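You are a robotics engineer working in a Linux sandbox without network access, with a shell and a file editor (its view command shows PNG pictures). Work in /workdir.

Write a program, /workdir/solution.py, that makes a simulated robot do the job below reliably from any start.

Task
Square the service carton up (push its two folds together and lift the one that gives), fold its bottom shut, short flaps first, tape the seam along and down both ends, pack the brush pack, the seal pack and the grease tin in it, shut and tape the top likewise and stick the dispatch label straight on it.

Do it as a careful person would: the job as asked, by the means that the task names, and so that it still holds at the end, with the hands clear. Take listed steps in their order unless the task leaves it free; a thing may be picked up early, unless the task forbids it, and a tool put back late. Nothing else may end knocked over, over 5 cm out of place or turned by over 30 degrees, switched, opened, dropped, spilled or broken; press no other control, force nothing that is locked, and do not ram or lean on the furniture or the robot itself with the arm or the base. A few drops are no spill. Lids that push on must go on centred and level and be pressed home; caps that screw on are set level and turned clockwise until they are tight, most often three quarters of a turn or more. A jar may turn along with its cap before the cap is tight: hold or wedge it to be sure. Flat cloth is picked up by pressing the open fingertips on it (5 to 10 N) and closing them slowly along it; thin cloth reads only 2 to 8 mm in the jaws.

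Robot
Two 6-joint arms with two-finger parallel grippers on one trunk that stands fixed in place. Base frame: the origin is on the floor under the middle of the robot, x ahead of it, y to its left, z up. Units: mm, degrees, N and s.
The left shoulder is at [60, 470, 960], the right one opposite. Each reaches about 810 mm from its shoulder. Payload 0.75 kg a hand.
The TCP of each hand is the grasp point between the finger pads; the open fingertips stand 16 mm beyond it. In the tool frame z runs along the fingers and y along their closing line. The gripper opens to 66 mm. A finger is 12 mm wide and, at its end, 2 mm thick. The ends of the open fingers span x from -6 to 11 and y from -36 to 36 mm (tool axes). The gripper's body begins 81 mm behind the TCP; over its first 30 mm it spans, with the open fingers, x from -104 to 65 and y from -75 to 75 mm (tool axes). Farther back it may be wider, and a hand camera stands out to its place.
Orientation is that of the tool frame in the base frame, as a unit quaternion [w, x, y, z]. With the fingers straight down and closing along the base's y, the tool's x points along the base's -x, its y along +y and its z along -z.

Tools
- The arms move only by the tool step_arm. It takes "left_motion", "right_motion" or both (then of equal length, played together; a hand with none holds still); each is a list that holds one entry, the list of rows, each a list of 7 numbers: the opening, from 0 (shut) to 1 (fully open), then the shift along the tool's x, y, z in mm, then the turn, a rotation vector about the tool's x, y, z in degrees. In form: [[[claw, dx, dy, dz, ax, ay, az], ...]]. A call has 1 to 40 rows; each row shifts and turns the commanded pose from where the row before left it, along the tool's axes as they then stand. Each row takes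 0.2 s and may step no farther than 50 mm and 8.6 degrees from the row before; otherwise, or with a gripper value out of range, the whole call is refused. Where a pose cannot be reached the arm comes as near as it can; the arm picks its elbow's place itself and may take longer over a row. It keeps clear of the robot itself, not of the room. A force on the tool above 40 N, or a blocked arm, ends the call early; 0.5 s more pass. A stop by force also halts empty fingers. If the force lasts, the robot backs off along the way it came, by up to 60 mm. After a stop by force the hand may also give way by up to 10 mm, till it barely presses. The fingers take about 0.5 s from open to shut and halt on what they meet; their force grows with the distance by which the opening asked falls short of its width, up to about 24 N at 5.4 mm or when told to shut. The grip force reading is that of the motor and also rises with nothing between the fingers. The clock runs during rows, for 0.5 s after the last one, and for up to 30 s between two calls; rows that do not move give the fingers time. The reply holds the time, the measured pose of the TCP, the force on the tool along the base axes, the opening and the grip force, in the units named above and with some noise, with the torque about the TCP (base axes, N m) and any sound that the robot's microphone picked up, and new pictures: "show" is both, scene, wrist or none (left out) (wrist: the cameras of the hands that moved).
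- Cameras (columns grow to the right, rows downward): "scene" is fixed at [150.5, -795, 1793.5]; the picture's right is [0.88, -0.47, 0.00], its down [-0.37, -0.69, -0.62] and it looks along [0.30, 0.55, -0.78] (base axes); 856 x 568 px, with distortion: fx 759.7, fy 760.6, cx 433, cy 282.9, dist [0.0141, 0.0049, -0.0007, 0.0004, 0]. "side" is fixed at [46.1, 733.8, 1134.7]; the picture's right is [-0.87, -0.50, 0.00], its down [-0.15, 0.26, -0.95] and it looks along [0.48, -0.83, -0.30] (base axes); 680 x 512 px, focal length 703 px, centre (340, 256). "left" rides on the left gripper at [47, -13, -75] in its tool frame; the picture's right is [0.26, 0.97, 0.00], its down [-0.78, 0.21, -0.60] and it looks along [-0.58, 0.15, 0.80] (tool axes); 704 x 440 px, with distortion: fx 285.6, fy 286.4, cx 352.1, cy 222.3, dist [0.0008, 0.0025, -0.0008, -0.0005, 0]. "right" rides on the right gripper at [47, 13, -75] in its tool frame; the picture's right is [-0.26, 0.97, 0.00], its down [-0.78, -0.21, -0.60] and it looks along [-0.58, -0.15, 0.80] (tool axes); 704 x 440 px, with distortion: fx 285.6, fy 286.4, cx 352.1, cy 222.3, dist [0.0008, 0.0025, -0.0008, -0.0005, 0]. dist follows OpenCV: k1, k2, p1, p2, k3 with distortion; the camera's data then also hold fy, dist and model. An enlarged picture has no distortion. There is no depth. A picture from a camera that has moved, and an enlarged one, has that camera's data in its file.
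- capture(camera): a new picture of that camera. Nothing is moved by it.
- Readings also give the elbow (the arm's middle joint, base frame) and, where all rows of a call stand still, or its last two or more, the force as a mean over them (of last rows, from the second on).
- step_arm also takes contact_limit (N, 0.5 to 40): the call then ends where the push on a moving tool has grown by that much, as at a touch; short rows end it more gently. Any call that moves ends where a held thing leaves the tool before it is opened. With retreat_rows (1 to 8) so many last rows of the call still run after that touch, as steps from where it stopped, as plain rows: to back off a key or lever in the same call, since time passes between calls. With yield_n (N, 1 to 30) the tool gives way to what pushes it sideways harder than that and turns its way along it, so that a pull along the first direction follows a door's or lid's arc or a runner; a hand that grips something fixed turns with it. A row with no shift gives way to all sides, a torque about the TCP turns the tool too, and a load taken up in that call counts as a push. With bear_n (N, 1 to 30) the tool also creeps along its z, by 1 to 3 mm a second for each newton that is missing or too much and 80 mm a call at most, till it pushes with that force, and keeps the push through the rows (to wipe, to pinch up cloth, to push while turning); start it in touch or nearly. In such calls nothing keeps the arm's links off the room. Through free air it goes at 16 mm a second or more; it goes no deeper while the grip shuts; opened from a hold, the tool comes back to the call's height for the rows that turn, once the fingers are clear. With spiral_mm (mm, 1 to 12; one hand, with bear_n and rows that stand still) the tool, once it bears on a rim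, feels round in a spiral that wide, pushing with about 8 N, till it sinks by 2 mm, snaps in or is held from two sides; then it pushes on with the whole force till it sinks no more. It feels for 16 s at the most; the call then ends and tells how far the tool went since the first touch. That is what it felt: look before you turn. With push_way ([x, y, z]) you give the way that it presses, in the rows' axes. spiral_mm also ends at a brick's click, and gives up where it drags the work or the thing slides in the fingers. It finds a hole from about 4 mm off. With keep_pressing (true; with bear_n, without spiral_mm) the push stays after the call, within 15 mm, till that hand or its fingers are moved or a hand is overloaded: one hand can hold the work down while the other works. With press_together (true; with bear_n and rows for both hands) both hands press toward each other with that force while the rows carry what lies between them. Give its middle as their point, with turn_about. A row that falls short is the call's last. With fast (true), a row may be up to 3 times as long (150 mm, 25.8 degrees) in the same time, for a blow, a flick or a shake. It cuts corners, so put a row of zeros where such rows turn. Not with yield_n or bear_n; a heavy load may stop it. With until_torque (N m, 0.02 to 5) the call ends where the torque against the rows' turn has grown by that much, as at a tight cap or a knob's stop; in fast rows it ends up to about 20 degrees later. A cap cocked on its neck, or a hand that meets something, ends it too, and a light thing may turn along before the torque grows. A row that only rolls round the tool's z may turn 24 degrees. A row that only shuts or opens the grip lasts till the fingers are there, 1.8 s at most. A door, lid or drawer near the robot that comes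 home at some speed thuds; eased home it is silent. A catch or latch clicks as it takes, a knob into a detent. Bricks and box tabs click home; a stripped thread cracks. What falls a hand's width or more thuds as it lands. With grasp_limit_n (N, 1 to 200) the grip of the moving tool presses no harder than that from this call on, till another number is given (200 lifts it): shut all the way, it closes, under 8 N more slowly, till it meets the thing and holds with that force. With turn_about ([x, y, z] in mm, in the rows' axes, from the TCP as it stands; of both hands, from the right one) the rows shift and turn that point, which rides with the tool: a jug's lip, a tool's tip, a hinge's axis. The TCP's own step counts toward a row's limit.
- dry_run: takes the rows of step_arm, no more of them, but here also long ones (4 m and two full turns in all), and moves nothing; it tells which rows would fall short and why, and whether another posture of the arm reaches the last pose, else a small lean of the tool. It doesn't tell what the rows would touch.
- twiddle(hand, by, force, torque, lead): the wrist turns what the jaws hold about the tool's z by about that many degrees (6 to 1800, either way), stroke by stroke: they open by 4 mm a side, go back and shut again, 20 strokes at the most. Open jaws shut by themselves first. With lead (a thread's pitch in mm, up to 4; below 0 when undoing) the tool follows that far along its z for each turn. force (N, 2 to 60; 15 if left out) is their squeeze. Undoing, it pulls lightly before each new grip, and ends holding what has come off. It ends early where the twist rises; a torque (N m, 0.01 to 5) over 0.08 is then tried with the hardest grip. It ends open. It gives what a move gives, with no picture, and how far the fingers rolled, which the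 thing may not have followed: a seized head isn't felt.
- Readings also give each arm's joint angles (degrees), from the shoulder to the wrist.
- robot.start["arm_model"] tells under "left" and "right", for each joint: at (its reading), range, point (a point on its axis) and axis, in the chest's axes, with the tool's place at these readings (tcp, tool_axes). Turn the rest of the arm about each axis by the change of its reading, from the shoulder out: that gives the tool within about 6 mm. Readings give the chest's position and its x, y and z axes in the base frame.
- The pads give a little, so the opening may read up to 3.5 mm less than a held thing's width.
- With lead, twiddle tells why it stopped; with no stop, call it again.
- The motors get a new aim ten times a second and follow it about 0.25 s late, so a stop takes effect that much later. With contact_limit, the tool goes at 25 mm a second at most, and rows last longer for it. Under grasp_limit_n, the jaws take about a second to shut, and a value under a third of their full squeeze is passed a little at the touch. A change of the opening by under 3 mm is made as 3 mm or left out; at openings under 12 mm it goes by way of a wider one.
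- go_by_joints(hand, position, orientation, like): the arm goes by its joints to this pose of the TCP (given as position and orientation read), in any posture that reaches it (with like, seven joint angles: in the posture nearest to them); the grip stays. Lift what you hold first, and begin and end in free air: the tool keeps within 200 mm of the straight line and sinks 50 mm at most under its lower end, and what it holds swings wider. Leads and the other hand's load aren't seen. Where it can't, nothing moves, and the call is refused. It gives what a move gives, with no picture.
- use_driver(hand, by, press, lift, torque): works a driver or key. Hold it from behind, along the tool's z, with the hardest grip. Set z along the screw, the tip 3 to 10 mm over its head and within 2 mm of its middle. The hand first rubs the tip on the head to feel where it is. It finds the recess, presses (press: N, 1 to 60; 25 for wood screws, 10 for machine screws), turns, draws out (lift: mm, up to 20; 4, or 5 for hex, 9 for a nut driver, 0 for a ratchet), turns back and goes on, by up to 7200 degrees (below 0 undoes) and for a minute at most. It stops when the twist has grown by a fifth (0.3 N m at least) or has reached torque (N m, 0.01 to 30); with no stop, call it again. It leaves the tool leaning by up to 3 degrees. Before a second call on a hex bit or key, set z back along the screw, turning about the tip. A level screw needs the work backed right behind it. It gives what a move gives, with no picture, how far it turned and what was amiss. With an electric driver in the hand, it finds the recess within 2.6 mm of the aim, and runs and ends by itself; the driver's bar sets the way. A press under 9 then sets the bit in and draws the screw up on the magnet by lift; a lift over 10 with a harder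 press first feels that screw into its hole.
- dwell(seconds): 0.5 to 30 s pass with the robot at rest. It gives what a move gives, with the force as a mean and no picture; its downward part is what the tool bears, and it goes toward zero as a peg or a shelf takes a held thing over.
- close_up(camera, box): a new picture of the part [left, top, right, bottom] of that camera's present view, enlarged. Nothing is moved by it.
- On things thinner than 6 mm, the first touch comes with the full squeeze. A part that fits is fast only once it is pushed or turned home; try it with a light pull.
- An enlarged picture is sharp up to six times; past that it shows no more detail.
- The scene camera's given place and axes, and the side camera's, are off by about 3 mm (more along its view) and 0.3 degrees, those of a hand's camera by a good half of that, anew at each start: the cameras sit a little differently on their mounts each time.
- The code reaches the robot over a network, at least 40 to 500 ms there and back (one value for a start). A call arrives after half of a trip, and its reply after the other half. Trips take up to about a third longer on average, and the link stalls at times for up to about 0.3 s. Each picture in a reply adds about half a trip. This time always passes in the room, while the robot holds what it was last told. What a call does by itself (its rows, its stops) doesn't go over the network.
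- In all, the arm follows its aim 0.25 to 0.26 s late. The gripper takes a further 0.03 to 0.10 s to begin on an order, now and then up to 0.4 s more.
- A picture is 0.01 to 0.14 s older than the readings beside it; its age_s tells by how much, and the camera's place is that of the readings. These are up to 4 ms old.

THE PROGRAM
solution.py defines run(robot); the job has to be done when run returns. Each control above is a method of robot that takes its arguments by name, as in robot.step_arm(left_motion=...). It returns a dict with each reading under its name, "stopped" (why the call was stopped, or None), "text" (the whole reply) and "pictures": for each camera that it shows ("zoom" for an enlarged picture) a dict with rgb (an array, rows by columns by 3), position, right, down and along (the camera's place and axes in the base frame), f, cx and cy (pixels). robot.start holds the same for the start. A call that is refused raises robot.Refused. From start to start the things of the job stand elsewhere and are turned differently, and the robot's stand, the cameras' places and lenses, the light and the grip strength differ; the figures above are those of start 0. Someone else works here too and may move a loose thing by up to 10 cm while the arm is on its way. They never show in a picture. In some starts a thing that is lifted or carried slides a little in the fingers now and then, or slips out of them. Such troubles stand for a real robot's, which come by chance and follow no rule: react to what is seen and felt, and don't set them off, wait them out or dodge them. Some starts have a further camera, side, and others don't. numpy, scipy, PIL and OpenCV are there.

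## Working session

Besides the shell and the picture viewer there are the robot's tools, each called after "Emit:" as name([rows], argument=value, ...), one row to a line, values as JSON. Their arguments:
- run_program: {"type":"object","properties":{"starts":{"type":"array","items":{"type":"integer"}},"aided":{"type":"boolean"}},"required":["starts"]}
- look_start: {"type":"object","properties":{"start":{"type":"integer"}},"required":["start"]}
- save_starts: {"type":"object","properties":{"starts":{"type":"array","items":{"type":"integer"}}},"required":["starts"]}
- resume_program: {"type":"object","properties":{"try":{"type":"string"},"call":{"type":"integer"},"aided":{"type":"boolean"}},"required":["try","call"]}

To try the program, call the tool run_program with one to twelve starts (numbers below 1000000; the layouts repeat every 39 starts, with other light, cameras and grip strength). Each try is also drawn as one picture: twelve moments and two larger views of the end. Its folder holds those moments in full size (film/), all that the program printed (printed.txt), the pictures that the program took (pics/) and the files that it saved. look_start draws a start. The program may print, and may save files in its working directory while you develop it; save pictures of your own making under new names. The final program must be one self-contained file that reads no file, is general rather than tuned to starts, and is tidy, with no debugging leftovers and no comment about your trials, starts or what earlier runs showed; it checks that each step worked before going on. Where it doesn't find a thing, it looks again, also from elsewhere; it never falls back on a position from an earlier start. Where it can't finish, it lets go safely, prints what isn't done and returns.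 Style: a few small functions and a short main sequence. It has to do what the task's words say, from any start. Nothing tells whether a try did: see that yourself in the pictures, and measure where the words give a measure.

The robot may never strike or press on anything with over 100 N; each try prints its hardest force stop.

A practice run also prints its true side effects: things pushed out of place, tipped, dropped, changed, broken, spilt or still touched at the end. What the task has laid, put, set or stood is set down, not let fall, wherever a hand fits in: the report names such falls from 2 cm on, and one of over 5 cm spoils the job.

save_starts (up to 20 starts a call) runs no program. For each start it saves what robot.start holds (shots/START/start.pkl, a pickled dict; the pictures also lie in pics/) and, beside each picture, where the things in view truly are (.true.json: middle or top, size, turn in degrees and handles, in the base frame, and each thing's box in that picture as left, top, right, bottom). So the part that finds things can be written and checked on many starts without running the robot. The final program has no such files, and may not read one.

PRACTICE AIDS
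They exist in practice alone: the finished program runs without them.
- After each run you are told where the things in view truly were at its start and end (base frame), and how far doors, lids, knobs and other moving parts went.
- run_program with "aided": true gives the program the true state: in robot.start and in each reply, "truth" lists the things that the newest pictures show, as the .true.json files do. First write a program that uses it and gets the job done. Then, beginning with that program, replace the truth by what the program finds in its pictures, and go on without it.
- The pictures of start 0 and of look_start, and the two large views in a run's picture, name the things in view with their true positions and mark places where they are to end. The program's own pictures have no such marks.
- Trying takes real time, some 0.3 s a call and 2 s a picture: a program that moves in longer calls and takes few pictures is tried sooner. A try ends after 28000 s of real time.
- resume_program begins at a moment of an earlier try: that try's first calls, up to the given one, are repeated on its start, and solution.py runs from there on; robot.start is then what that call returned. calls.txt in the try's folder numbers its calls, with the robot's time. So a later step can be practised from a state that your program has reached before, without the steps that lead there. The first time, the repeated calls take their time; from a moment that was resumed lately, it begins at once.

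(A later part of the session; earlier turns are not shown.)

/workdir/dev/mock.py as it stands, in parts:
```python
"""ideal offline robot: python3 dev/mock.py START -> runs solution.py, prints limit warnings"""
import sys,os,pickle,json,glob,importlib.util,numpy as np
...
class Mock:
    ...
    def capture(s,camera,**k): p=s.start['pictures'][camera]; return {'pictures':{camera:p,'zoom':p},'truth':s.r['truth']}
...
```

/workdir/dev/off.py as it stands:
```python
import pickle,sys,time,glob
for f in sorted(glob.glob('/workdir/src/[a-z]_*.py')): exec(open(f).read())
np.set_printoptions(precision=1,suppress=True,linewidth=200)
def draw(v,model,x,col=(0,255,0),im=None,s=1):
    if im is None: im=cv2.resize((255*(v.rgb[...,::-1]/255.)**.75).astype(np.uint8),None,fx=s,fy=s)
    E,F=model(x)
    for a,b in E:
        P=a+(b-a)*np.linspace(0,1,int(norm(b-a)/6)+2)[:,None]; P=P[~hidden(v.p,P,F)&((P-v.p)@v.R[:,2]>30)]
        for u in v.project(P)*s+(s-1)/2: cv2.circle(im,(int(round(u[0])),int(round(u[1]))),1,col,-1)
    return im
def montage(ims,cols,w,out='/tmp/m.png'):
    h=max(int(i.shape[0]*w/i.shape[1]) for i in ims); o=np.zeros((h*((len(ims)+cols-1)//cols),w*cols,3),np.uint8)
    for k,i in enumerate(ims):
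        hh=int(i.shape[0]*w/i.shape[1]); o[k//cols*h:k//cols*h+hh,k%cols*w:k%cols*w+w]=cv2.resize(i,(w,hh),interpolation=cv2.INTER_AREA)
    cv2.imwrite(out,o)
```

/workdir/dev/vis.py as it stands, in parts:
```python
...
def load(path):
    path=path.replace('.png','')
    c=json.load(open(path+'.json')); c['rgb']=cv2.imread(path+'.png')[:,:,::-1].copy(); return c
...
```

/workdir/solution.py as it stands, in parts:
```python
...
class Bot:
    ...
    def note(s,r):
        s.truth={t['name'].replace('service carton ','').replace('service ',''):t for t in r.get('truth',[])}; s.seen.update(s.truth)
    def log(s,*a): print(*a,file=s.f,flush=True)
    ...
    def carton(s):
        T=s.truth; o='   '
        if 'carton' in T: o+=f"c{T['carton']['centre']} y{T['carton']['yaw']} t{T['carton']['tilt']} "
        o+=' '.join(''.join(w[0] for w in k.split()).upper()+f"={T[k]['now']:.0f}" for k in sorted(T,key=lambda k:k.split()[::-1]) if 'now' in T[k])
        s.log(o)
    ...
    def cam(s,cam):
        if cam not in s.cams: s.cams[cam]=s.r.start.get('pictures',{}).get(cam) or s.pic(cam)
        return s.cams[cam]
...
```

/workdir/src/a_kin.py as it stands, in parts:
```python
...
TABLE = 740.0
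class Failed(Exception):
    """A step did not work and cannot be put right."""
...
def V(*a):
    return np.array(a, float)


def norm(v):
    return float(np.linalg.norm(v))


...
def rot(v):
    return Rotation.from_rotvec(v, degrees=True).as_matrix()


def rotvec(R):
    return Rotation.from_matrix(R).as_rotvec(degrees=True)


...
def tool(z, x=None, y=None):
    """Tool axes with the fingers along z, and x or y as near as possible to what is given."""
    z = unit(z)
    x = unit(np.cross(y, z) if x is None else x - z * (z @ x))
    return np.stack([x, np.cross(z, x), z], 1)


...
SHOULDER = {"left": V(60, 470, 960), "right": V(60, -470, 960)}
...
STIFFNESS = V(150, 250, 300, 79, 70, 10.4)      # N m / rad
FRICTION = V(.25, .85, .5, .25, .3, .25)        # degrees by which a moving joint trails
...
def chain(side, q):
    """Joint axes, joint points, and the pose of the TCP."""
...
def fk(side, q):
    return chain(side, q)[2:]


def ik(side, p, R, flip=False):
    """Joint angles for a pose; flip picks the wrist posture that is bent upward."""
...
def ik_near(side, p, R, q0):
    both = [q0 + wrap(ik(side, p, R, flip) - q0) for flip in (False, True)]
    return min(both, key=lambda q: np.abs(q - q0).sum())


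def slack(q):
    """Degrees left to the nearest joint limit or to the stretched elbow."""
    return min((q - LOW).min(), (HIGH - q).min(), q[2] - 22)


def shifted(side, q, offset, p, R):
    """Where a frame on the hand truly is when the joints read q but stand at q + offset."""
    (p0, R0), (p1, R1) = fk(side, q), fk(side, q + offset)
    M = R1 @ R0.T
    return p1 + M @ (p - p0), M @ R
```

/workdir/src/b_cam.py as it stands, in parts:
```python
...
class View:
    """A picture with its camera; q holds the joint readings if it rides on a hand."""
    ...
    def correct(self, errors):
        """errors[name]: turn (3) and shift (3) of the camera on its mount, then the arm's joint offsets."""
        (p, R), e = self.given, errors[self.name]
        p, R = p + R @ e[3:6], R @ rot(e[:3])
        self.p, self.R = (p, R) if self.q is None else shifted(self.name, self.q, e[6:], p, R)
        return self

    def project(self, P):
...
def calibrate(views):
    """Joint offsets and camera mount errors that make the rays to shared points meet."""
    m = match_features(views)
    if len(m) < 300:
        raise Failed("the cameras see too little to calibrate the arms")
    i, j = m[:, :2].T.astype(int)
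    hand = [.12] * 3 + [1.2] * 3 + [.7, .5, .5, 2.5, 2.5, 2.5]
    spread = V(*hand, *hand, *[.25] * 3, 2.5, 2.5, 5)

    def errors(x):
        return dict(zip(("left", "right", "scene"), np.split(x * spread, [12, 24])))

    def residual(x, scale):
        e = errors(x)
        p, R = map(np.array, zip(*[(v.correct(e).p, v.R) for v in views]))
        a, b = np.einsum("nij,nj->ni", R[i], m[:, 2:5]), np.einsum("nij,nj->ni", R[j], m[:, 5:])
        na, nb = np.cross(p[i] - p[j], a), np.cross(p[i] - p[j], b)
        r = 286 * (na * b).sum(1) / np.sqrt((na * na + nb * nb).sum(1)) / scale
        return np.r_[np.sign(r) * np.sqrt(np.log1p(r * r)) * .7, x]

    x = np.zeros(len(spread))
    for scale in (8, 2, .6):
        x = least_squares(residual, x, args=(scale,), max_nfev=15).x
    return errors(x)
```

```bash
cd /workdir
python3 - <<'E'
s=open('/workdir/src/a_kin.py').read()
old=s[s.index('def shifted'):]
new='''def shifted(side, q, error, p, R):
    """Where a frame on the hand truly is; error holds the joints' offsets (6) and the shoulder's (3)."""
    (p0, R0), (p1, R1) = fk(side, q), fk(side, q + error[:6])
    M = R1 @ R0.T
    return p1 + error[6:] + M @ (p - p0), M @ R


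'''
open('/workdir/src/a_kin.py','w').write(s.replace(old,new))
s=open('/workdir/src/b_cam.py').read()
s=s.replace("[.7, .5, .5, 2.5, 2.5, 2.5]","[1, .7, .7, 2.5, 2.5, 2.5] + [5, 2, 2]").replace("[12, 24]","[15, 30]").replace("then the arm's joint offsets","then the arm's errors")
open('/workdir/src/b_cam.py','w').write(s)
E
cat > src/d_rig.py <<'E'
# ---------------------------------------------------------------- the robot

OTHER = {"left": "right", "right": "left"}
DOWN = tool(-Z, x=-X)
PARK = {"left": (V(270, 480, 1090), DOWN), "right": (V(270, -480, 1090), DOWN)}


class Arm:
    """What is known of one arm. Poses are true ones: its errors are taken out on the way to the robot."""

    def __init__(self, side):
        self.side, self.error, self.opening = side, np.zeros(9), 1.0
        self.lag, self.push = np.zeros(6), np.zeros(3)

    def read(self, reply):
        w, *xyz = reply[self.side + "_orientation"]
        self.reading = ik_near(self.side, V(*reply[self.side + "_position"]), Rotation.from_quat([*xyz, w]).as_matrix(),
                               np.delete(reply[self.side + "_joint angles"], 2))
        self.width = reply[self.side + "_width"]
        self.p, self.R = self.place(self.reading + self.error[:6])

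    def place(self, q):
        p, R = fk(self.side, q)
        return p + self.error[6:], R

    def solve(self, p, R, flip=False):
        return ik(self.side, p - self.error[6:], R, flip)

    def anchor(self):
        """Take the place where the arm has got to as the one it was sent to."""
        self.q = self.reading + self.error[:6]
        self.sent = self.command()

    def command(self):
        """Pose to ask for, so that the soft, rubbing joints reach q and press with the push."""
        axes, points, p, _ = chain(self.side, self.q)
        give = np.degrees(np.cross(axes, p - points) @ self.push / 1000 / STIFFNESS)
        return fk(self.side, self.q - self.error[:6] + self.lag + give)

    def row(self, p, R, push):
        q = ik_near(self.side, p - self.error[6:], R, self.q)
        if slack(q) < -6 or np.abs(q - self.q).max() > 40:
            raise Failed(f"the {self.side} arm cannot reach {p.round()}")
        self.lag = np.clip(self.lag + (q - self.q) * FRICTION / .12, -FRICTION, FRICTION)
        self.q, self.push = q, push
        (p0, R0), (p1, R1) = self.sent, self.command()
        shift, turn = R0.T @ (p1 - p0), rotvec(R0.T @ R1)
        shift, turn = shift * min(1, 49.5 / (norm(shift) + 1e-9)), turn * min(1, 8.5 / (norm(turn) + 1e-9))
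        self.sent = p0 + R0 @ shift, R0 @ rot(turn)
        return [float(v) for v in (self.opening, *shift, *turn)]


class Rig:
    """The two arms and their cameras."""

    def __init__(self, robot):
        self.robot, self.heard = robot, ""
        self.errors = {"left": np.zeros(15), "right": np.zeros(15), "scene": np.zeros(6)}
        self.arms = {side: Arm(side) for side in SHOULDER}
        self.left, self.right = self.arms["left"], self.arms["right"]
        self.scene = View("scene", robot.capture(camera="scene")["pictures"]["scene"])
        self.reply = robot.start
        self.set_errors(self.errors)

    def set_errors(self, errors):
        self.errors = errors
        self.scene.correct(errors)
        for side, arm in self.arms.items():
            arm.error = errors[side][6:]
            arm.read(self.reply)
            arm.anchor()

    def call(self, name, **arguments):
        self.reply = getattr(self.robot, name)(**arguments)
        self.heard += "".join(line for line in self.reply["text"].splitlines() if "heard" in line)
        for arm in self.arms.values():
            arm.read(self.reply)
        return self.reply["stopped"] or ("out of reach" if "out of reach" in self.reply["text"] else None)

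    def move(self, speed=150, turn=40, touching=False, left=None, right=None, **options):
        """Go through poses (p, R) or (p, R, push in N), both hands in step. Tells why it stopped early, if it did."""
        paths = {arm: path if isinstance(path, list) else [path]
                 for arm, path in ((self.left, left), (self.right, right)) if path is not None}
        rows = {arm: [] for arm in paths}
        for arm in paths:
            if not touching and not arm.push.any():
                arm.anchor()
        for goals in zip(*paths.values()):
            legs = []
            for arm, (p, R, *push) in zip(paths, goals):
                p0, R0 = arm.place(arm.q)
                legs.append((arm, p0, p - p0, R0, rotvec(R0.T @ R), arm.push, sum(push, -arm.push)))
            n = int(max(max(norm(dp) / min(speed / 5, 28), norm(dr) / min(turn / 5, 6), norm(df) / 4)
                        for _, _, dp, _, dr, _, df in legs)) + 1
            for k in np.arange(1, n + 1) / n:
                for arm, p0, dp, R0, dr, f0, df in legs:
                    rows[arm].append(arm.row(p0 + k * dp, R0 @ rot(k * dr), f0 + k * df))
        for i in range(0, len(rows[arm]), 40):
            stopped = self.call("step_arm", **{a.side + "_motion": [r[i:i + 40]] for a, r in rows.items()}, **options)
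            if stopped:
                for arm in paths:
                    arm.lag, arm.push = np.zeros(6), np.zeros(3)
                    arm.anchor()
                return stopped

    def go(self, *arguments, **options):
        """A move that has to run to its end."""
        stopped = self.move(*arguments, **options)
        if stopped:
            raise Failed(f"a move was stopped: {stopped}")

    def grip(self, arm, width, force=200):
        arm.opening = width / 66
        self.call("step_arm", **{arm.side + "_motion": [[[arm.opening, 0, 0, 0, 0, 0, 0]] * 5]}, grasp_limit_n=force)

    def follow(self, arm, joints, speed=250):
        """Go through joint angles; where the wrist passes its straight posture, it has to hop by its joints."""
        bent = [q for q in joints if abs(q[4]) > 7 or q is joints[-1]]
        before = [q for q in bent if q[4] * arm.q[4] > 0]
        if before:
            self.go(speed, **{arm.side: [arm.place(q) for q in before]})
        if len(before) < len(bent):
            q = bent[len(before)] - arm.error[:6]
            p, R = fk(arm.side, q)
            self.call("go_by_joints", hand=arm.side, position=p.tolist(), like=np.insert(q, 2, 0).tolist(),
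                      orientation=np.roll(Rotation.from_matrix(R).as_quat(), 1).tolist())
            arm.lag = np.zeros(6)
            self.go(speed, **{arm.side: [arm.place(q) for q in bent[len(before):]]})

    def swing(self, arm, p, R, flip=False, speed=250):
        """Go to a pose by the shortest way of the joints, with the hand held up on the way."""
        q0, q1 = arm.reading + arm.error[:6], arm.solve(p, R, flip)
        joints = []
        for k in np.linspace(0, 1, int(np.abs(q1 - q0).max() / 3) + 2)[1:]:
            q = q0 + k * (q1 - q0)
            while arm.place(q)[0][2] < arm.p[2] + k * (p[2] - arm.p[2]) - 1:
                q[1] -= .2
            joints.append(q)
        self.follow(arm, joints, speed)

    def park(self, *arms):
        for arm in arms:
            self.swing(arm, *PARK[arm.side])

    def view(self, arm):
        """A picture from the hand's camera."""
        self.call("dwell", seconds=.5)
        picture = self.robot.capture(camera=arm.side)["pictures"][arm.side]
        return View(arm.side, picture, arm.reading).correct(self.errors)

    def overview(self, centre=None, size=500):
        """A picture from the fixed camera, enlarged about a point if one is given."""
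        if centre is None:
            return View("scene", self.robot.capture(camera="scene")["pictures"]["scene"]).correct(self.errors)
        frame = V(*self.scene.rgb.shape[1::-1])
        half = frame * min(.5, size * self.scene.K[0, 0] / norm(centre - self.scene.p) / frame[1] / 2)
        middle = np.clip(self.scene.project(centre), half, frame - half)
        box = [int(v) for v in (*(middle - half), *(middle + half))]
        return View("scene", self.robot.close_up(camera="scene", box=box)["pictures"]["zoom"]).correct(self.errors)


def eye(place, target, roll=0):
    """Hand pose that has its camera at that place, with the target in view beyond the fingers."""
    R = tool(target - place, x=-X) @ rot(Z * roll) @ rot(Y * 42)
    return place - R @ V(47, 0, -75), R


E
cat > /tmp/t2.py <<'E'
exec(open('/workdir/dev/off.py').read())
LOOKS={'left':[((330,330,1110),(480,260),0),((400,180,1100),(440,100),70),((260,120,1040),(720,-100),80),((380,40,1090),(560,-120),0),((300,20,1120),(380,-80),-60),((400,130,1060),(680,-60),-80),((250,230,1090),(640,20),-30),((330,200,1020),(560,60),20)],
'right':[((330,-560,1110),(500,-560),0),((400,-420,1100),(460,-400),-70),((260,-330,1040),(720,-150),-80),((380,-150,1090),(560,-50),0),((300,-80,1120),(380,-50),60),((400,-260,1060),(680,-100),80),((250,-400,1090),(640,-200),30),((330,-220,1020),(560,-120),-20)]}
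for h in LOOKS:
    for P,T,r in LOOKS[h]:
        p,R=eye(V(*P),V(*T,TABLE),r); q=ik(h,p,R); print(h,p,q,round(slack(q)),p-200*R[:,2],p+R@V(-104,0,-110))
E
python3 /tmp/t2.py
```

```text
left [ 348.1  313.9 1024.9] [18.7  4.  94.8 16.2 97.4 16.6] 29 [ 417.4  348.8 1209.2] [ 483.8  326.4 1090.8]
left [ 404.2  175.1 1011.7] [ 45.8  39.9  43.1 -14.1 121.9 -27.8] 4 [ 433.7   85.4 1188.1] [ 454.2   40.5 1059.7]
left [326.1  98.5 985.2] [ 68.1  18.6  85.3 -33.7  78.3  26.3] 48 [ 225.2   58.2 1153.1] [ 333.1   -4.8 1095.7]
left [ 403.1    4.5 1012.3] [43.9 49.4 25.8 29.7 99.1 46.5] 4 [ 461.4   84.  1186.3] [ 534.6   35.6 1080.5]
left [ 309.9  -14.9 1039.3] [49.3 17.1 85.5 51.4 54.1 81.2] 53 [ 345.8  137.6 1163.5] [ 381.4  118.3 1032.1]
left [ 450.3   80.7 1006.4] [ 33.1  16.  110.5 116.6  39.2   9.7] 54 [ 379.5  261.8 1053.2] [463.9 221.5 952.4]
left [ 300.7  186.3 1032. ] [ 30.3 -15.7 126.5  55.5  48.4  23.2] 51 [ 281.8  340.2 1158.4] [ 386.8  302.  1078.2]
left [370.1 169.4 947.2] [38.2 13.3 95.4 14.  66.6 16.7] 57 [ 383.4  215.4 1141.4] [ 477.1  165.2 1054.2]
right [ 352.5 -560.  1024.4] [-14.3   1.3  97.   -4.3  98.5 -14.3] 27 [ 412.1 -560.  1215.3] [ 484.6 -560.  1098.5]
right [ 409.2 -429.5 1012.5] [ 23.1   9.9  93.9 -30.1  97.1 -41.9] 29 [ 429.9 -312.5 1173.3] [ 458.1 -289.1 1040.8]
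right [ 327.8 -314.6  985.2] [ 52.4 -12.6 126.1 -40.   66.1  19.2] 52 [ 223.6 -257.4 1146. ] [ 334.  -201.7 1085.9]
right [ 405.  -126.7 1008.4] [36.  27.9 62.7 21.9 93.  34.3] 33 [ 459.  -179.6 1193.5] [ 534.8 -148.  1083.1]
right [ 310.4  -60.  1034.4] [44.7  9.3 92.7 41.1 61.7 85.5] 61 [ 345.4 -188.1 1184. ] [ 381.8 -192.4 1051.4]
right [ 451.6 -215.1 1003.8] [ 13.8   6.7 122.3  99.5  51.3  12.9] 56 [ 378.3 -391.8 1062.4] [ 464.8 -359.5  960.4]
right [ 301.1 -357.7 1031.4] [-10.  -22.4 131.7  50.8  79.4  -0.2] 46 [ 281.1 -508.8 1160.9] [ 386.6 -472.7 1080.4]
right [ 372.  -198.8  945. ] [37.8 12.2 96.7  7.  69.3 19.6] 57 [ 380.5 -221.1 1143.6] [ 476.7 -182.6 1053.2]
```

```bash
cd /workdir; cat > src/f_survey.py <<'E'
LOOKS = {   # camera place, point of the table that it looks at, roll
    "left": [((330, 330, 1110), (480, 260), 0), ((370, 200, 1100), (440, 100), 70), ((260, 120, 1040), (720, -100), 80),
             ((350, 60, 1090), (560, -120), 0), ((300, 20, 1120), (380, -80), -60), ((400, 130, 1060), (680, -60), -80),
             ((250, 230, 1090), (640, 20), -30), ((330, 200, 1030), (560, 60), 20)],
    "right": [((330, -560, 1110), (500, -560), 0), ((400, -420, 1100), (460, -400), -70),
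              ((260, -330, 1040), (720, -150), -80), ((380, -150, 1090), (560, -50), 0), ((300, -80, 1120), (380, -50), 60),
              ((400, -260, 1060), (680, -100), 80), ((250, -400, 1090), (640, -200), 30), ((330, -220, 1030), (560, -120), -20)]}


def look_around(rig):
    """Pictures of the whole table from both hands, which also serve to calibrate the arms."""
    rig.park(rig.left, rig.right)
    views = [rig.overview()]
    for side, arm in rig.arms.items():
        for place, target, roll in LOOKS[side]:
            rig.swing(arm, *eye(V(*place), V(*target, TABLE), roll))
            views.append(rig.view(arm))
        rig.park(arm)
    rig.set_errors(calibrate(views))
    return [v.correct(rig.errors) for v in views]


E
cat > dev/dbg.py <<'E'
# ---- development harness
import pickle, os, traceback, time
np.set_printoptions(precision=1, suppress=True, linewidth=200)
class D:
    f=None; n=0; truth={}; seen={}; views=[]; rig=None; quiet=False
def log(*a):
    if D.f is None: D.f=open('log.txt','a')
    print(*a,file=D.f,flush=True)
def note(r):
    D.truth={t['name'].replace('service carton ','').replace('service ',''):t for t in r.get('truth',[])}; D.seen.update(D.truth)
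class Spy:
    def __init__(s,r): s.r=r; s.start=r.start; s.Refused=r.Refused; note(r.start)
    def __getattr__(s,name):
        def f(**k):
            r=getattr(s.r,name)(**k); D.n+=1; note(r); return r
        return f
def cstate():
    T=D.truth; o=''
    if 'carton' in T: o+=f"c{T['carton']['centre']} y{T['carton']['yaw']} t{T['carton']['tilt']} "
    return o+' '.join(''.join(w[0] for w in k.split()).upper()+f"{T[k]['now']:.0f}" for k in sorted(T,key=lambda k:k.split()[::-1]) if 'now' in T[k])
def where():
    return '/'.join(f'{f.name}:{f.lineno}' for f in traceback.extract_stack()[:-2] if f.name not in('go','move','follow','swing','park','run','_move','<module>','main','f','<lambda>') and 'solution' in f.filename)[-40:]
_m=Rig.move
def _move(s,*a,**k):
    h0=len(s.heard); r=_m(s,*a,**k); o=f"#{D.n} {where()}"
    for h in SHOULDER:
        if k.get(h) is not None:
            g=k[h][-1] if isinstance(k[h],list) else k[h]; A=s.arms[h]
            o+=f" {h[0].upper()}{A.p.round().astype(int)} e{(A.p-g[0]).round().astype(int)} F{V(*s.reply[h+'_wrist_force']).round().astype(int)} w{A.width:.0f}"
    log(o,'STOP '+str(r)[:90] if r else '',s.heard[h0:][:60],cstate()); return r
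Rig.move=_move
def keep(v,tag=''):
    D.views.append(dict(n=D.n,tag=tag or where(),name=v.name,q=v.q,K=v.K,dist=v.dist,given=v.given,p=v.p,R=v.R,jpg=cv2.imencode('.jpg',v.rgb[...,::-1],[cv2.IMWRITE_JPEG_QUALITY,95])[1],truth=dict(D.truth),seen=dict(D.seen))); return v
_v,_o=Rig.view,Rig.overview
Rig.view=lambda s,*a,**k:keep(_v(s,*a,**k))
Rig.overview=lambda s,*a,**k:keep(_o(s,*a,**k))
def snap(name,P,size=400):
    for cam in('scene','side'):
        if not hasattr(D,cam): setattr(D,cam,View(cam,D.rig.robot.capture(camera=cam)['pictures'][cam]))
        c=getattr(D,cam); fr=V(*c.rgb.shape[1::-1]); half=fr*min(.5,size*c.K[0,0]/norm(P-c.p)/fr[1]/2); m=np.clip(c.project(P),half,fr-half)
        r=D.rig.robot.close_up(camera=cam,box=[int(v) for v in(*(m-half),*(m+half))]); cv2.imwrite(f'{name}_{cam[1]}.png',r['pictures']['zoom']['rgb'][...,::-1])
    log('   snap',name,cstate())
def run(robot):
    robot=Spy(robot)
    try: dev(robot)
    except Exception as e: log('EXC',traceback.format_exc()[-700:] if not isinstance(e,Failed) else repr(e)); print('EXC',repr(e)[:150])
    finally: pickle.dump((D.views,D.seen,D.rig and D.rig.errors),open('views.pkl','wb'))
E
cat > dev/s1.py <<'E'
def dev(robot):
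    D.rig=rig=Rig(robot); t=time.time(); views=look_around(rig); log(rig.errors,rig.reply['time_s'])
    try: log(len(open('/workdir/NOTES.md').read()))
    except Exception as e: log(repr(e))
    v=rig.overview(V(450,-150,750),500); log(v.given,rig.scene.given,v.K,v.rgb.shape)
E
cat > mk.sh <<'E'
#!/bin/bash
# mk.sh a b..: src/*.py + dev/dbg.py + dev/a.py ... -> solution.py
cd /workdir; cat src/[a-y]_*.py dev/dbg.py $(for f in "$@"; do echo dev/$f.py; done) > solution.py; python3 -m py_compile solution.py
E
./mk.sh s1
```

```text
(no output)
```

Emit:
run_program(starts=[6], aided=true)

```text
start 6: the program ran to its end; ended at 120 s after 55 calls; force stops 0; side effects: none; picture: runs/061_start6/film.png
truly, at the start (base frame, mm): service carton middle [426.0, -293.0, 742.0], turned -101.0 degrees; brush pack middle [390.0, 146.0, 755.0], turned 69.0 degrees; service carton inside top [383.0, -284.0, 818.0], turned -101.0 degrees; seal pack middle [292.0, -101.0, 753.0], turned 168.0 degrees; grease tin middle [292.0, 79.0, 757.0], turned -111.0 degrees; dispatch label middle [440.0, -50.0, 815.0], turned -90.0 degrees; service carton front bottom flap middle [339.0, -276.0, 742.0], turned to 0.0 degrees (shut 90.0, open 0.0); service carton left bottom flap middle [350.0, -242.0, 748.0], turned to 0.0 degrees (shut 90.0, open 0.0); service carton back bottom flap middle [311.0, -423.0, 751.0], turned to 0.0 degrees (shut 90.0, open 0.0); service carton left wall middle [433.0, -258.0, 748.0], turned to 2.0 degrees (shut 90.0, open 0.0); service carton back wall middle [398.0, -440.0, 751.0], turned to 178.0 degrees (shut 90.0, open 0.0); service carton right bottom flap middle [308.0, -458.0, 744.0], turned to -0.0 degrees (shut 90.0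, open 0.0); service carton right wall middle [391.0, -474.0, 744.0], turned to 2.0 degrees (shut 90.0, open 0.0); service carton left top flap middle [516.0, -274.0, 748.0], turned to 0.0 degrees (shut 90.0, open 0.0); service carton front top flap middle [514.0, -309.0, 742.0], turned to 0.0 degrees (shut 90.0, open 0.0); service carton back top flap middle [485.0, -457.0, 751.0], turned to 0.0 degrees (shut 90.0, open 0.0)
truly, at the end (base frame, mm): service carton middle [426.0, -293.0, 742.0], turned -101.0 degrees; brush pack middle [390.0, 146.0, 755.0], turned 69.0 degrees; service carton inside top [383.0, -284.0, 818.0], turned -101.0 degrees; seal pack middle [292.0, -101.0, 753.0], turned 168.0 degrees; grease tin middle [292.0, 79.0, 757.0], turned -111.0 degrees; dispatch label middle [440.0, -50.0, 815.0], turned -90.0 degrees; service carton back bottom flap middle [311.0, -423.0, 751.0], turned to 0.0 degrees (shut 90.0, open 0.0); service carton right bottom flap middle [308.0, -458.0, 744.0], turned to -0.0 degrees (shut 90.0, open 0.0); service carton back wall middle [398.0, -440.0, 751.0], turned to 178.0 degrees (shut 90.0, open 0.0); service carton right wall middle [391.0, -474.0, 744.0], turned to 2.0 degrees (shut 90.0, open 0.0); red tape gun middle [384.0, -656.0, 769.0], turned 10.0 degrees; service carton right top flap middle [475.0, -490.0, 744.0], turned to -0.0 degrees (shut 90.0, open 0.0); service carton back top flap middle [485.0, -457.0, 751.0], turned to 0.0 degrees (shut 90.0, open 0.0); service carton front bottom flap middle [339.0, -276.0, 742.0], turned to 0.0 degrees (shut 90.0, open 0.0); service carton left bottom flap middle [350.0, -242.0, 748.0], turned to 0.0 degrees (shut 90.0, open 0.0); service carton left wall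 middle [433.0, -258.0, 748.0], turned to 2.0 degrees (shut 90.0, open 0.0)
truly, parts that move: service carton front bottom flap turns from 90 (shut) to 0 (open) degrees: 0 at the start, 0 to 0 on the way, 0 at the end; service carton left bottom flap turns from 90 (shut) to 0 (open) degrees: 0 at the start, 0 to 0 on the way, 0 at the end; service carton back bottom flap turns from 90 (shut) to 0 (open) degrees: 0 at the start, 0 to 0 on the way, 0 at the end; service carton left wall turns from 90 (shut) to 0 (open) degrees: 2 at the start, 2 to 2 on the way, 2 at the end; service carton back wall turns from 90 (shut) to 0 (open) degrees: 178 at the start, 178 to 178 on the way, 178 at the end; service carton right bottom flap turns from 90 (shut) to 0 (open) degrees: -0 at the start, -0 to -0 on the way, -0 at the end; service carton right wall turns from 90 (shut) to 0 (open) degrees: 2 at the start, 2 to 2 on the way, 2 at the end; service carton left top flap turns from 90 (shut) to 0 (open) degrees: 0 at the start, 0 to 0 on the way, 0 at the end
```

```bash
cd /workdir; cat > l.sh <<'E'
#!/bin/bash
# l.sh [n from last] [cols] [tail lines]
cd /workdir; d=${RUN:-$(ls -d runs/* | tail -${1:-1} | head -1)}; echo $d
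sed 's/stopped in row/row/; s/the force on the tool//; s/  */ /g; s/\[ /[/g' $d/log.txt | tail -${3:-100} | cut -c1-${2:-170}
E
./l.sh 1 140 32; ls runs/061_start6 runs/061_start6/pics | head -30; du -sh runs/061_start6 runs; df -h /workdir | tail -1
cat >> dev/off.py <<'E'
def loadrun(d):
    L,seen,err=pickle.load(open(d+'/views.pkl','rb')); out=[]
    for k in L:
        p,R=k['given']; K=k['K']
        v=View(k['name'],dict(rgb=cv2.imdecode(k['jpg'],1)[...,::-1],f=K[0,0],fy=K[1,1],cx=K[0,2],cy=K[1,2],dist=k['dist'],position=p,right=R[:,0],down=R[:,1],along=R[:,2]),k['q']).correct(err)
        v.tag,v.n,v.truth,v.seen=k['tag'],k['n'],k['truth'],k['seen']; out.append(v)
    return out,seen,err
def show(v): return (255*(v.rgb[...,::-1]/255.)**.75).astype(np.uint8)
E
python3 -c "
exec(open('/workdir/dev/off.py').read())
vs,seen,e=loadrun('runs/061_start6'); montage([show(v) for v in vs],4,400)"
```

```text
runs/061_start6
#2 dev:536/look_around:477 L[268 481 1089] e[-2 1 -1] F[6 1 4] w66 c[426.0, -293.0, 742.0] y-101.0 t0 BBF0 FBF0 LBF0 RBF-0 BTF0 FTF0 LTF0 BW
#3 dev:536/look_around:477 R[268 -479 1090] e[-2 1 0] F[6 1 3] w66 c[426.0, -293.0, 742.0] y-101.0 t0 BBF0 FBF0 LBF0 RBF-0 BTF0 RTF-0 BW178 
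#5 dev:536/look_around:481 L[349 315 1024] e[1 1 -1] F[-8 2 -3] w66 c[426.0, -293.0, 742.0] y-101.0 t0 BBF0 FBF0 LBF0 RBF-0 BTF0 RTF-0 BW178
#8 dev:536/look_around:481 L[382 190 1009] e[1 -1 -3] F[-9 9 -4] w66 BBF0 FBF0 LBF0 RBF-0 BTF0 RTF-0 BW178 LW2 RW2
#11 dev:536/look_around:481 L[325 99 983] e[-1 0 -2] F[5 -10 2] w66 c[426.0, -293.0, 742.0] y-101.0 t0 BBF0 FBF0 LBF0 RBF-0 BTF0 RTF-0 BW178
#14 dev:536/look_around:481 L[379 24 1018] e[1 2 3] F[-9 8 -4] w66 BBF0 FBF0 LBF0 RBF-0 BTF0 RTF-0 BW178 LW2 RW2
#17 dev:536/look_around:481 L[310 -18 1034] e[0 -3 -5] F[7 -8 1] w66 c[426.0, -293.0, 742.0] y-101.0 t0 BBF0 FBF0 LBF0 RBF-0 RTF-0 BW178 LW2
#20 dev:536/look_around:481 L[451 82 1007] e[1 2 1] F[8 -5 -3] w66 c[426.0, -293.0, 742.0] y-101.0 t0 BBF0 FBF0 LBF0 RBF-0 BTF0 RTF-0 BW178 
#23 dev:536/look_around:481 L[299 188 1036] e[-1 1 4] F[5 -5 0] w66 c[426.0, -293.0, 742.0] y-101.0 t0 BBF0 FBF0 LBF0 RBF-0 BTF0 RTF-0 BW178
#26 dev:536/look_around:481 L[370 168 956] e[1 -2 0] F[-7 6 -3] w66 c[426.0, -293.0, 742.0] y-101.0 t0 BBF0 FBF0 LBF0 RBF-0 BTF0 RTF-0 BW178
#29 dev:536/look_around:483 L[268 480 1088] e[-2 0 -2] F[5 -1 3] w66 c[426.0, -293.0, 742.0] y-101.0 t0 BBF0 FBF0 LBF0 RBF-0 BTF0 RTF-0 BW17
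#30 dev:536/look_around:481 R[359 -562 1026] e[6 -2 1] F[-8 3 -3] w66 c[426.0, -293.0, 742.0] y-101.0 t0 BBF0 FBF0 RBF-0 BTF0 FTF0 RTF-0 BW1
#33 dev:536/look_around:481 R[411 -427 1011] e[2 2 -2] F[-9 -3 -3] w66 c[426.0, -293.0, 742.0] y-101.0 t0 BBF0 FBF0 RBF-0 BTF0 FTF0 LTF0 RTF
#36 dev:536/look_around:481 R[325 -317 987] e[-3 -2 1] F[4 6 1] w66 c[426.0, -293.0, 742.0] y-101.0 t0 BBF0 FBF0 LBF0 RBF-0 BTF0 FTF0 LTF0 B
#39 dev:536/look_around:481 R[409 -127 1007] e[4 -1 -2] F[-10 -6 -3] w66 c[426.0, -293.0, 742.0] y-101.0 t0 BBF0 FBF0 LBF0 BTF0 FTF0 LTF0 BW
#42 dev:536/look_around:481 R[310 -61 1030] e[-1 -1 -4] F[8 8 2] w66 c[426.0, -293.0, 742.0] y-101.0 t0 FBF0 LBF0 FTF0 LTF0 LW2
#45 dev:536/look_around:481 R[451 -215 1005] e[0 0 1] F[8 1 -3] w66 c[426.0, -293.0, 742.0] y-101.0 t0 BBF0 FBF0 LBF0 BTF0 FTF0 LTF0 BW178 L
#48 dev:536/look_around:481 R[301 -357 1035] e[0 1 3] F[8 -1 1] w66 c[426.0, -293.0, 742.0] y-101.0 t0 BBF0 FBF0 LBF0 RBF-0 BTF0 FTF0 RTF-0 
#51 dev:536/look_around:481 R[373 -201 951] e[2 -2 -4] F[-6 -7 -1] w66 c[426.0, -293.0, 742.0] y-101.0 t0 BBF0 FBF0 LBF0 RBF-0 FTF0 LTF0 BW1
#54 dev:536/look_around:483 R[270 -480 1090] e[0 0 0] F[6 0 3] w66 c[426.0, -293.0, 742.0] y-101.0 t0 BBF0 FBF0 LBF0 RBF-0 BTF0 RTF-0 BW178 
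{'left': array([-0. , -0. , 0. , -1.4, 0.5, -3.6, -0.2, -0.1, -0.4, 0.8, -0.1, -2.9, -0.7, 1.6, -0.5]), 'right': array([-0.1, -0. , -0. , -1
11902
(array([-39.4, -933.1, 1817.2]), array([[0.8, -0.5, 0.4],
 [-0.6, -0.6, 0.5],
 [0. , -0.6, -0.8]])) (array([-39.4, -933.1, 1817.2]), array([[0.8, -0.5, 0.4],
 [-0.6, -0.6, 0.5],
 [0. , -0.6, -0.8]])) [[1603.4 0. 505.9]
 [0. 1603.4 354.4]
 [0. 0. 1. ]] (569, 856, 3)
runs/061_start6:
calls.txt
film
film.png
log.txt
pics
printed.txt
solution.py
views.pkl

runs/061_start6/pics:
000_left.json
000_left.png
000_right.json
000_right.png
000_scene.json
000_scene.png
000_side.json
000_side.png
001_scene.json
001_scene.png
005_scene.json
005_scene.png
008_left.json
008_left.png
012_left.json
012_left.png
016_left.json
016_left.png
020_left.json
16M	runs/061_start6
994M	runs
/dev/vda        252G  2.8G   79G   4% /
```

View /tmp/m.png

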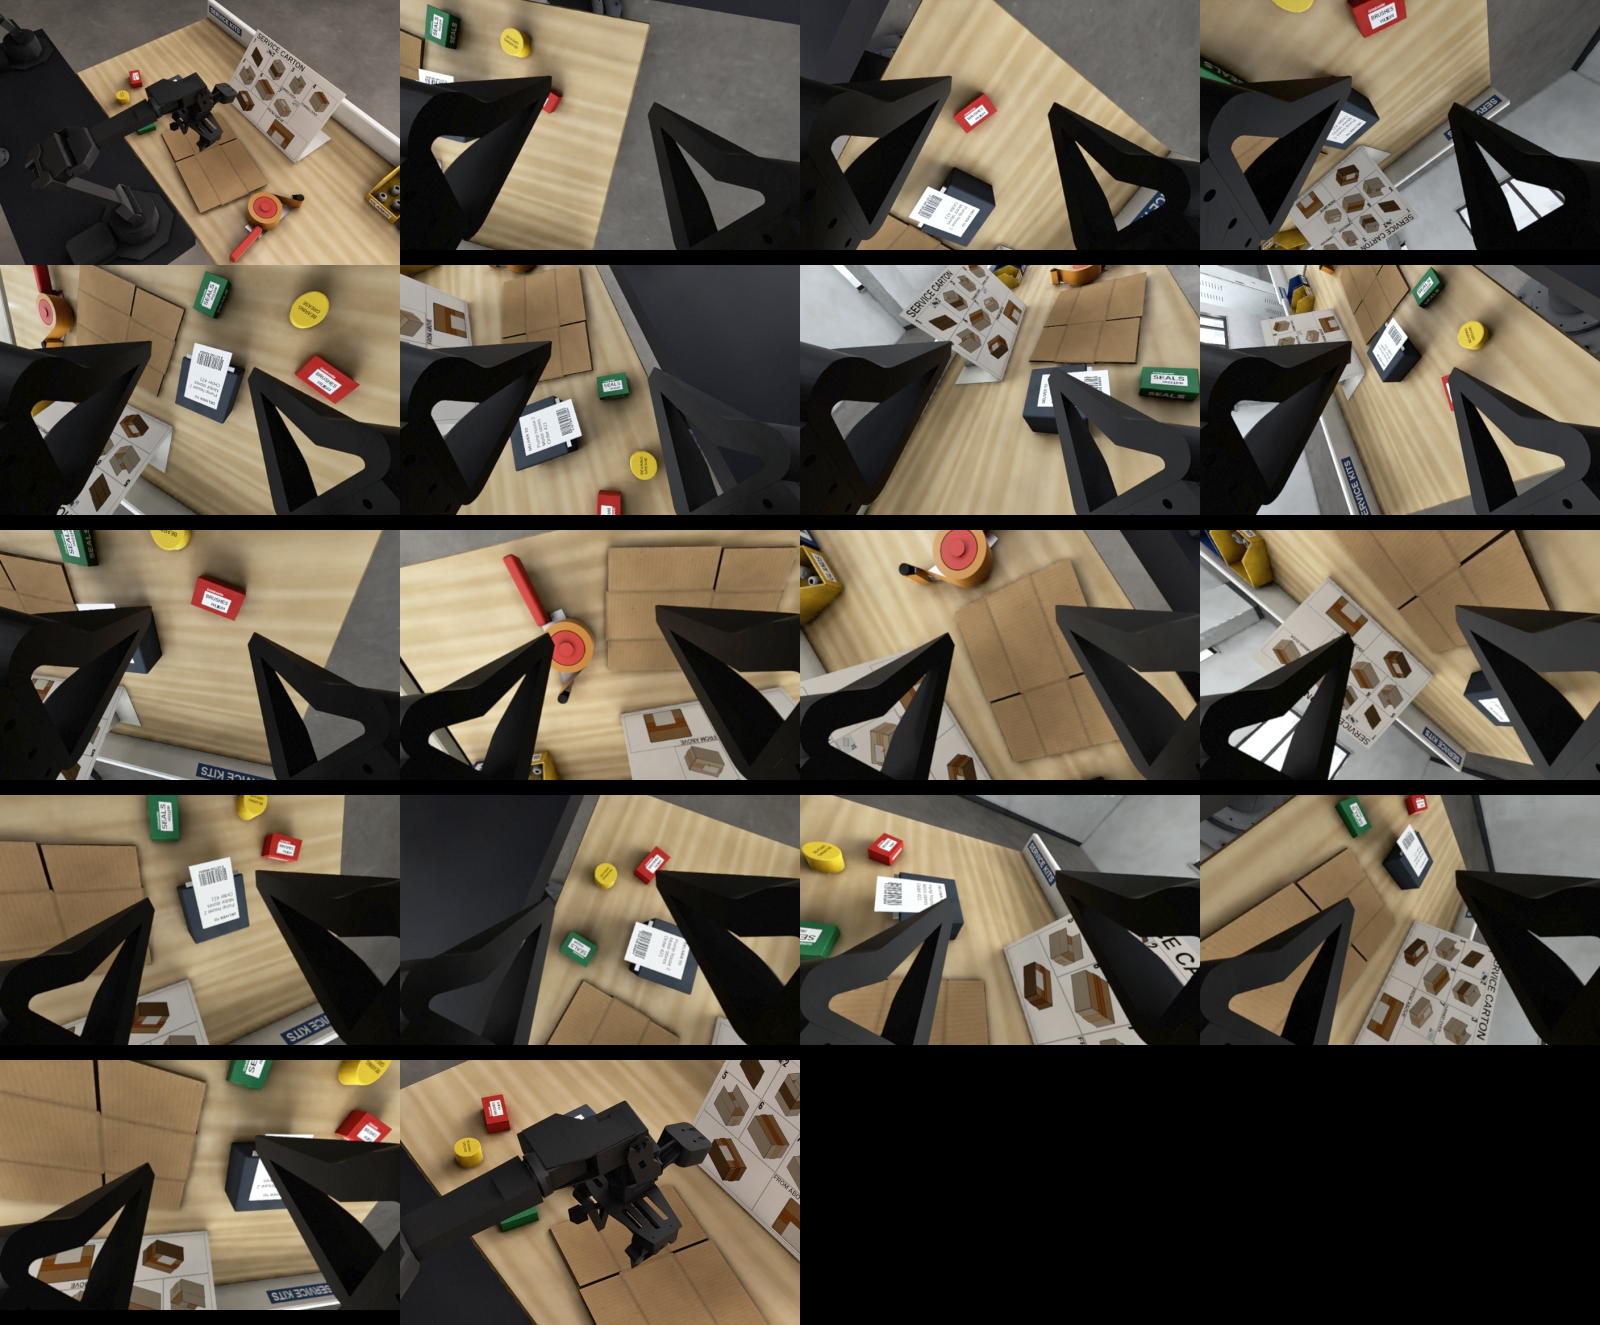

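```bash
cd /workdir; python3 - <<'E'
s=open('/workdir/src/d_rig.py').read()
s=s.replace('''PARK = {"left": (V(270, 480, 1090), DOWN), "right": (V(270, -480, 1090), DOWN)}''','''PARK = V(-75, -25, 125, 0, 80, 0)''')
s=s.replace("self.swing(arm, *PARK[arm.side])","self.swing(arm, *arm.place(PARK))").replace("rot(Y * 42)","rot(Y * 25)")
open('/workdir/src/d_rig.py','w').write(s)
s=open('/workdir/dev/dbg.py').read()
s=s.replace("""    log(o,'STOP '+str(r)[:90] if r else '',s.heard[h0:][:60],cstate()); return r""","""    c=cstate(); c,D.c=('' if c==getattr(D,'c','') else c),c
    if not D.quiet or r: log(o,'STOP '+str(r)[:90] if r else '',s.heard[h0:][:60],c)
    return r""").replace("'<lambda>')","'<lambda>','dev')")
s=s.replace("""    return o+' '.join(''.join(w[0] for w in k.split()).upper()+f"{T[k]['now']:.0f}" for k in sorted(T,key=lambda k:k.split()[::-1]) if 'now' in T[k])""",
"""    g=lambda k:f"{T[k]['now']:.0f}".replace('-0','0') if k in T else '.'
    return o.replace('.0','')+'W'+(g('left wall') if 'left wall' in T else g('right wall'))+''.join(' '+e[0].upper()+','.join(g(f'{w} {e} flap') for w in('left','right','front','back')) for e in('bottom','top'))""")
open('/workdir/dev/dbg.py','w').write(s)
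E
cat > /tmp/t2.py <<'E'
exec(open('/workdir/dev/off.py').read())
print(fk('right',PARK),chain('right',PARK)[1])
for h in LOOKS:
    for P,T,r in LOOKS[h]:
        p,R=eye(V(*P),V(*T,TABLE),r); q=ik(h,p,R); print(h,p,q,round(slack(q)),p-200*R[:,2],p+R@V(-104,0,-110))
E
python3 /tmp/t2.py
cat > dev/s1.py <<'E'
def dev(robot):
    D.quiet=True; D.rig=rig=Rig(robot); views=look_around(rig); log(rig.errors,rig.reply['time_s'])
    v=rig.overview(V(450,-150,750),500)
E
./mk.sh s1
```

```text
(array([ 117.7, -685.4, 1005.2]), array([[-0.3,  1. ,  0. ],
       [ 1. ,  0.3, -0. ],
       [-0. ,  0. , -1. ]])) [[  60.  -470.   960. ]
 [  60.  -470.   960. ]
 [  41.3 -400.1 1257.2]
 [ 117.7 -685.4 1205.2]
 [ 117.7 -685.4 1205.2]
 [ 117.7 -685.4 1005.2]]
left [ 372.6  315.6 1033.8] [19.9 -2.6 98.8 11.3 83.4 18.3] 43 [ 384.1  352.7 1230. ] [ 482.8  334.9 1135.8]
left [ 389.8  167.2 1020.2] [ 45.5  20.9  69.1  -6.6  94.5 -22.4] 31 [ 384.9  139.8 1218.3] [ 426.9   56.8 1116.9]
left [ 329.5   79.6 1003. ] [ 70.2  11.9  95.1 -43.3  62.3  33.1] 58 [ 197.8   86.6 1153.3] [ 301.5   -0.3 1128.6]
left [ 401.    26.9 1025.6] [46.8 25.3 65.1 17.2 67.9 44.1] 43 [ 390.2  118.2 1203.2] [ 498.9   79.7 1128.3]
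left [ 322.9    7.5 1035.4] [ 52.1  15.6  81.3  27.2  57.1 100. ] 54 [ 328.1  125.6 1196.7] [ 380.7  142.8 1070.8]
left [454.3 104.  995.1] [ 36.   10.4 111.7 101.2  19.1  26.4] 60 [ 357.1  254.  1084.8] [440.3 253.4 975.3]
left [ 317.5  205.4 1038.3] [ 36.1 -22.2 129.2  35.1  32.7  44.5] 49 [ 245.2  335.  1172.3] [ 367.1  329.8 1108.9]
left [389.4 168.2 972.6] [ 40.2   6.2 101.6   6.6  52.2  22.3] 64 [ 348.7  226.3 1159.6] [ 464.6  177.9 1103.6]
right [ 376.6 -560.  1034.7] [-15.8  -5.4 101.   -0.1  84.7 -15.8] 41 [ 377.7 -560.  1234.7] [ 481.2 -560.  1144.1]
right [ 418.1 -405.  1014.7] [ 20.6   5.   94.9 -19.   87.3 -45.3] 39 [ 416.9 -335.9 1202.3] [ 456.4 -276.4 1084.8]
right [ 331.1 -294.2 1001.2] [ 53.7 -20.4 132.7 -46.6  51.9  22.9] 45 [ 195.7 -285.3 1148.2] [ 301.5 -202.7 1118.1]
right [ 428.7 -129.7 1018.9] [38.1 20.8 70.7 11.9 77.7 36.8] 48 [ 424.1 -184.6 1211.2] [ 530.2 -160.6 1127. ]
right [ 323.4  -82.7 1034.7] [ 48.2   8.5  87.9  19.7  65.7 100.6] 60 [ 327.5 -170.4 1214.4] [ 380.8 -209.7 1093.9]
right [ 455.6 -239.2  994.4] [ 16.7  -0.1 124.   87.   32.6  26.9] 54 [ 355.5 -381.5 1092.9] [ 440.5 -389.5  985.1]
right [ 317.9 -376.7 1038.2] [-10.2 -31.1 135.2  48.9  65.9   4. ] 43 [ 244.4 -503.2 1174.5] [ 366.7 -499.7 1111.6]
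right [ 390.9 -195.6  970.6] [ 39.9   5.1 102.6  -0.6  55.6  25.1] 65 [ 345.7 -231.  1162.2] [ 463.3 -190.5 1103.4]
```

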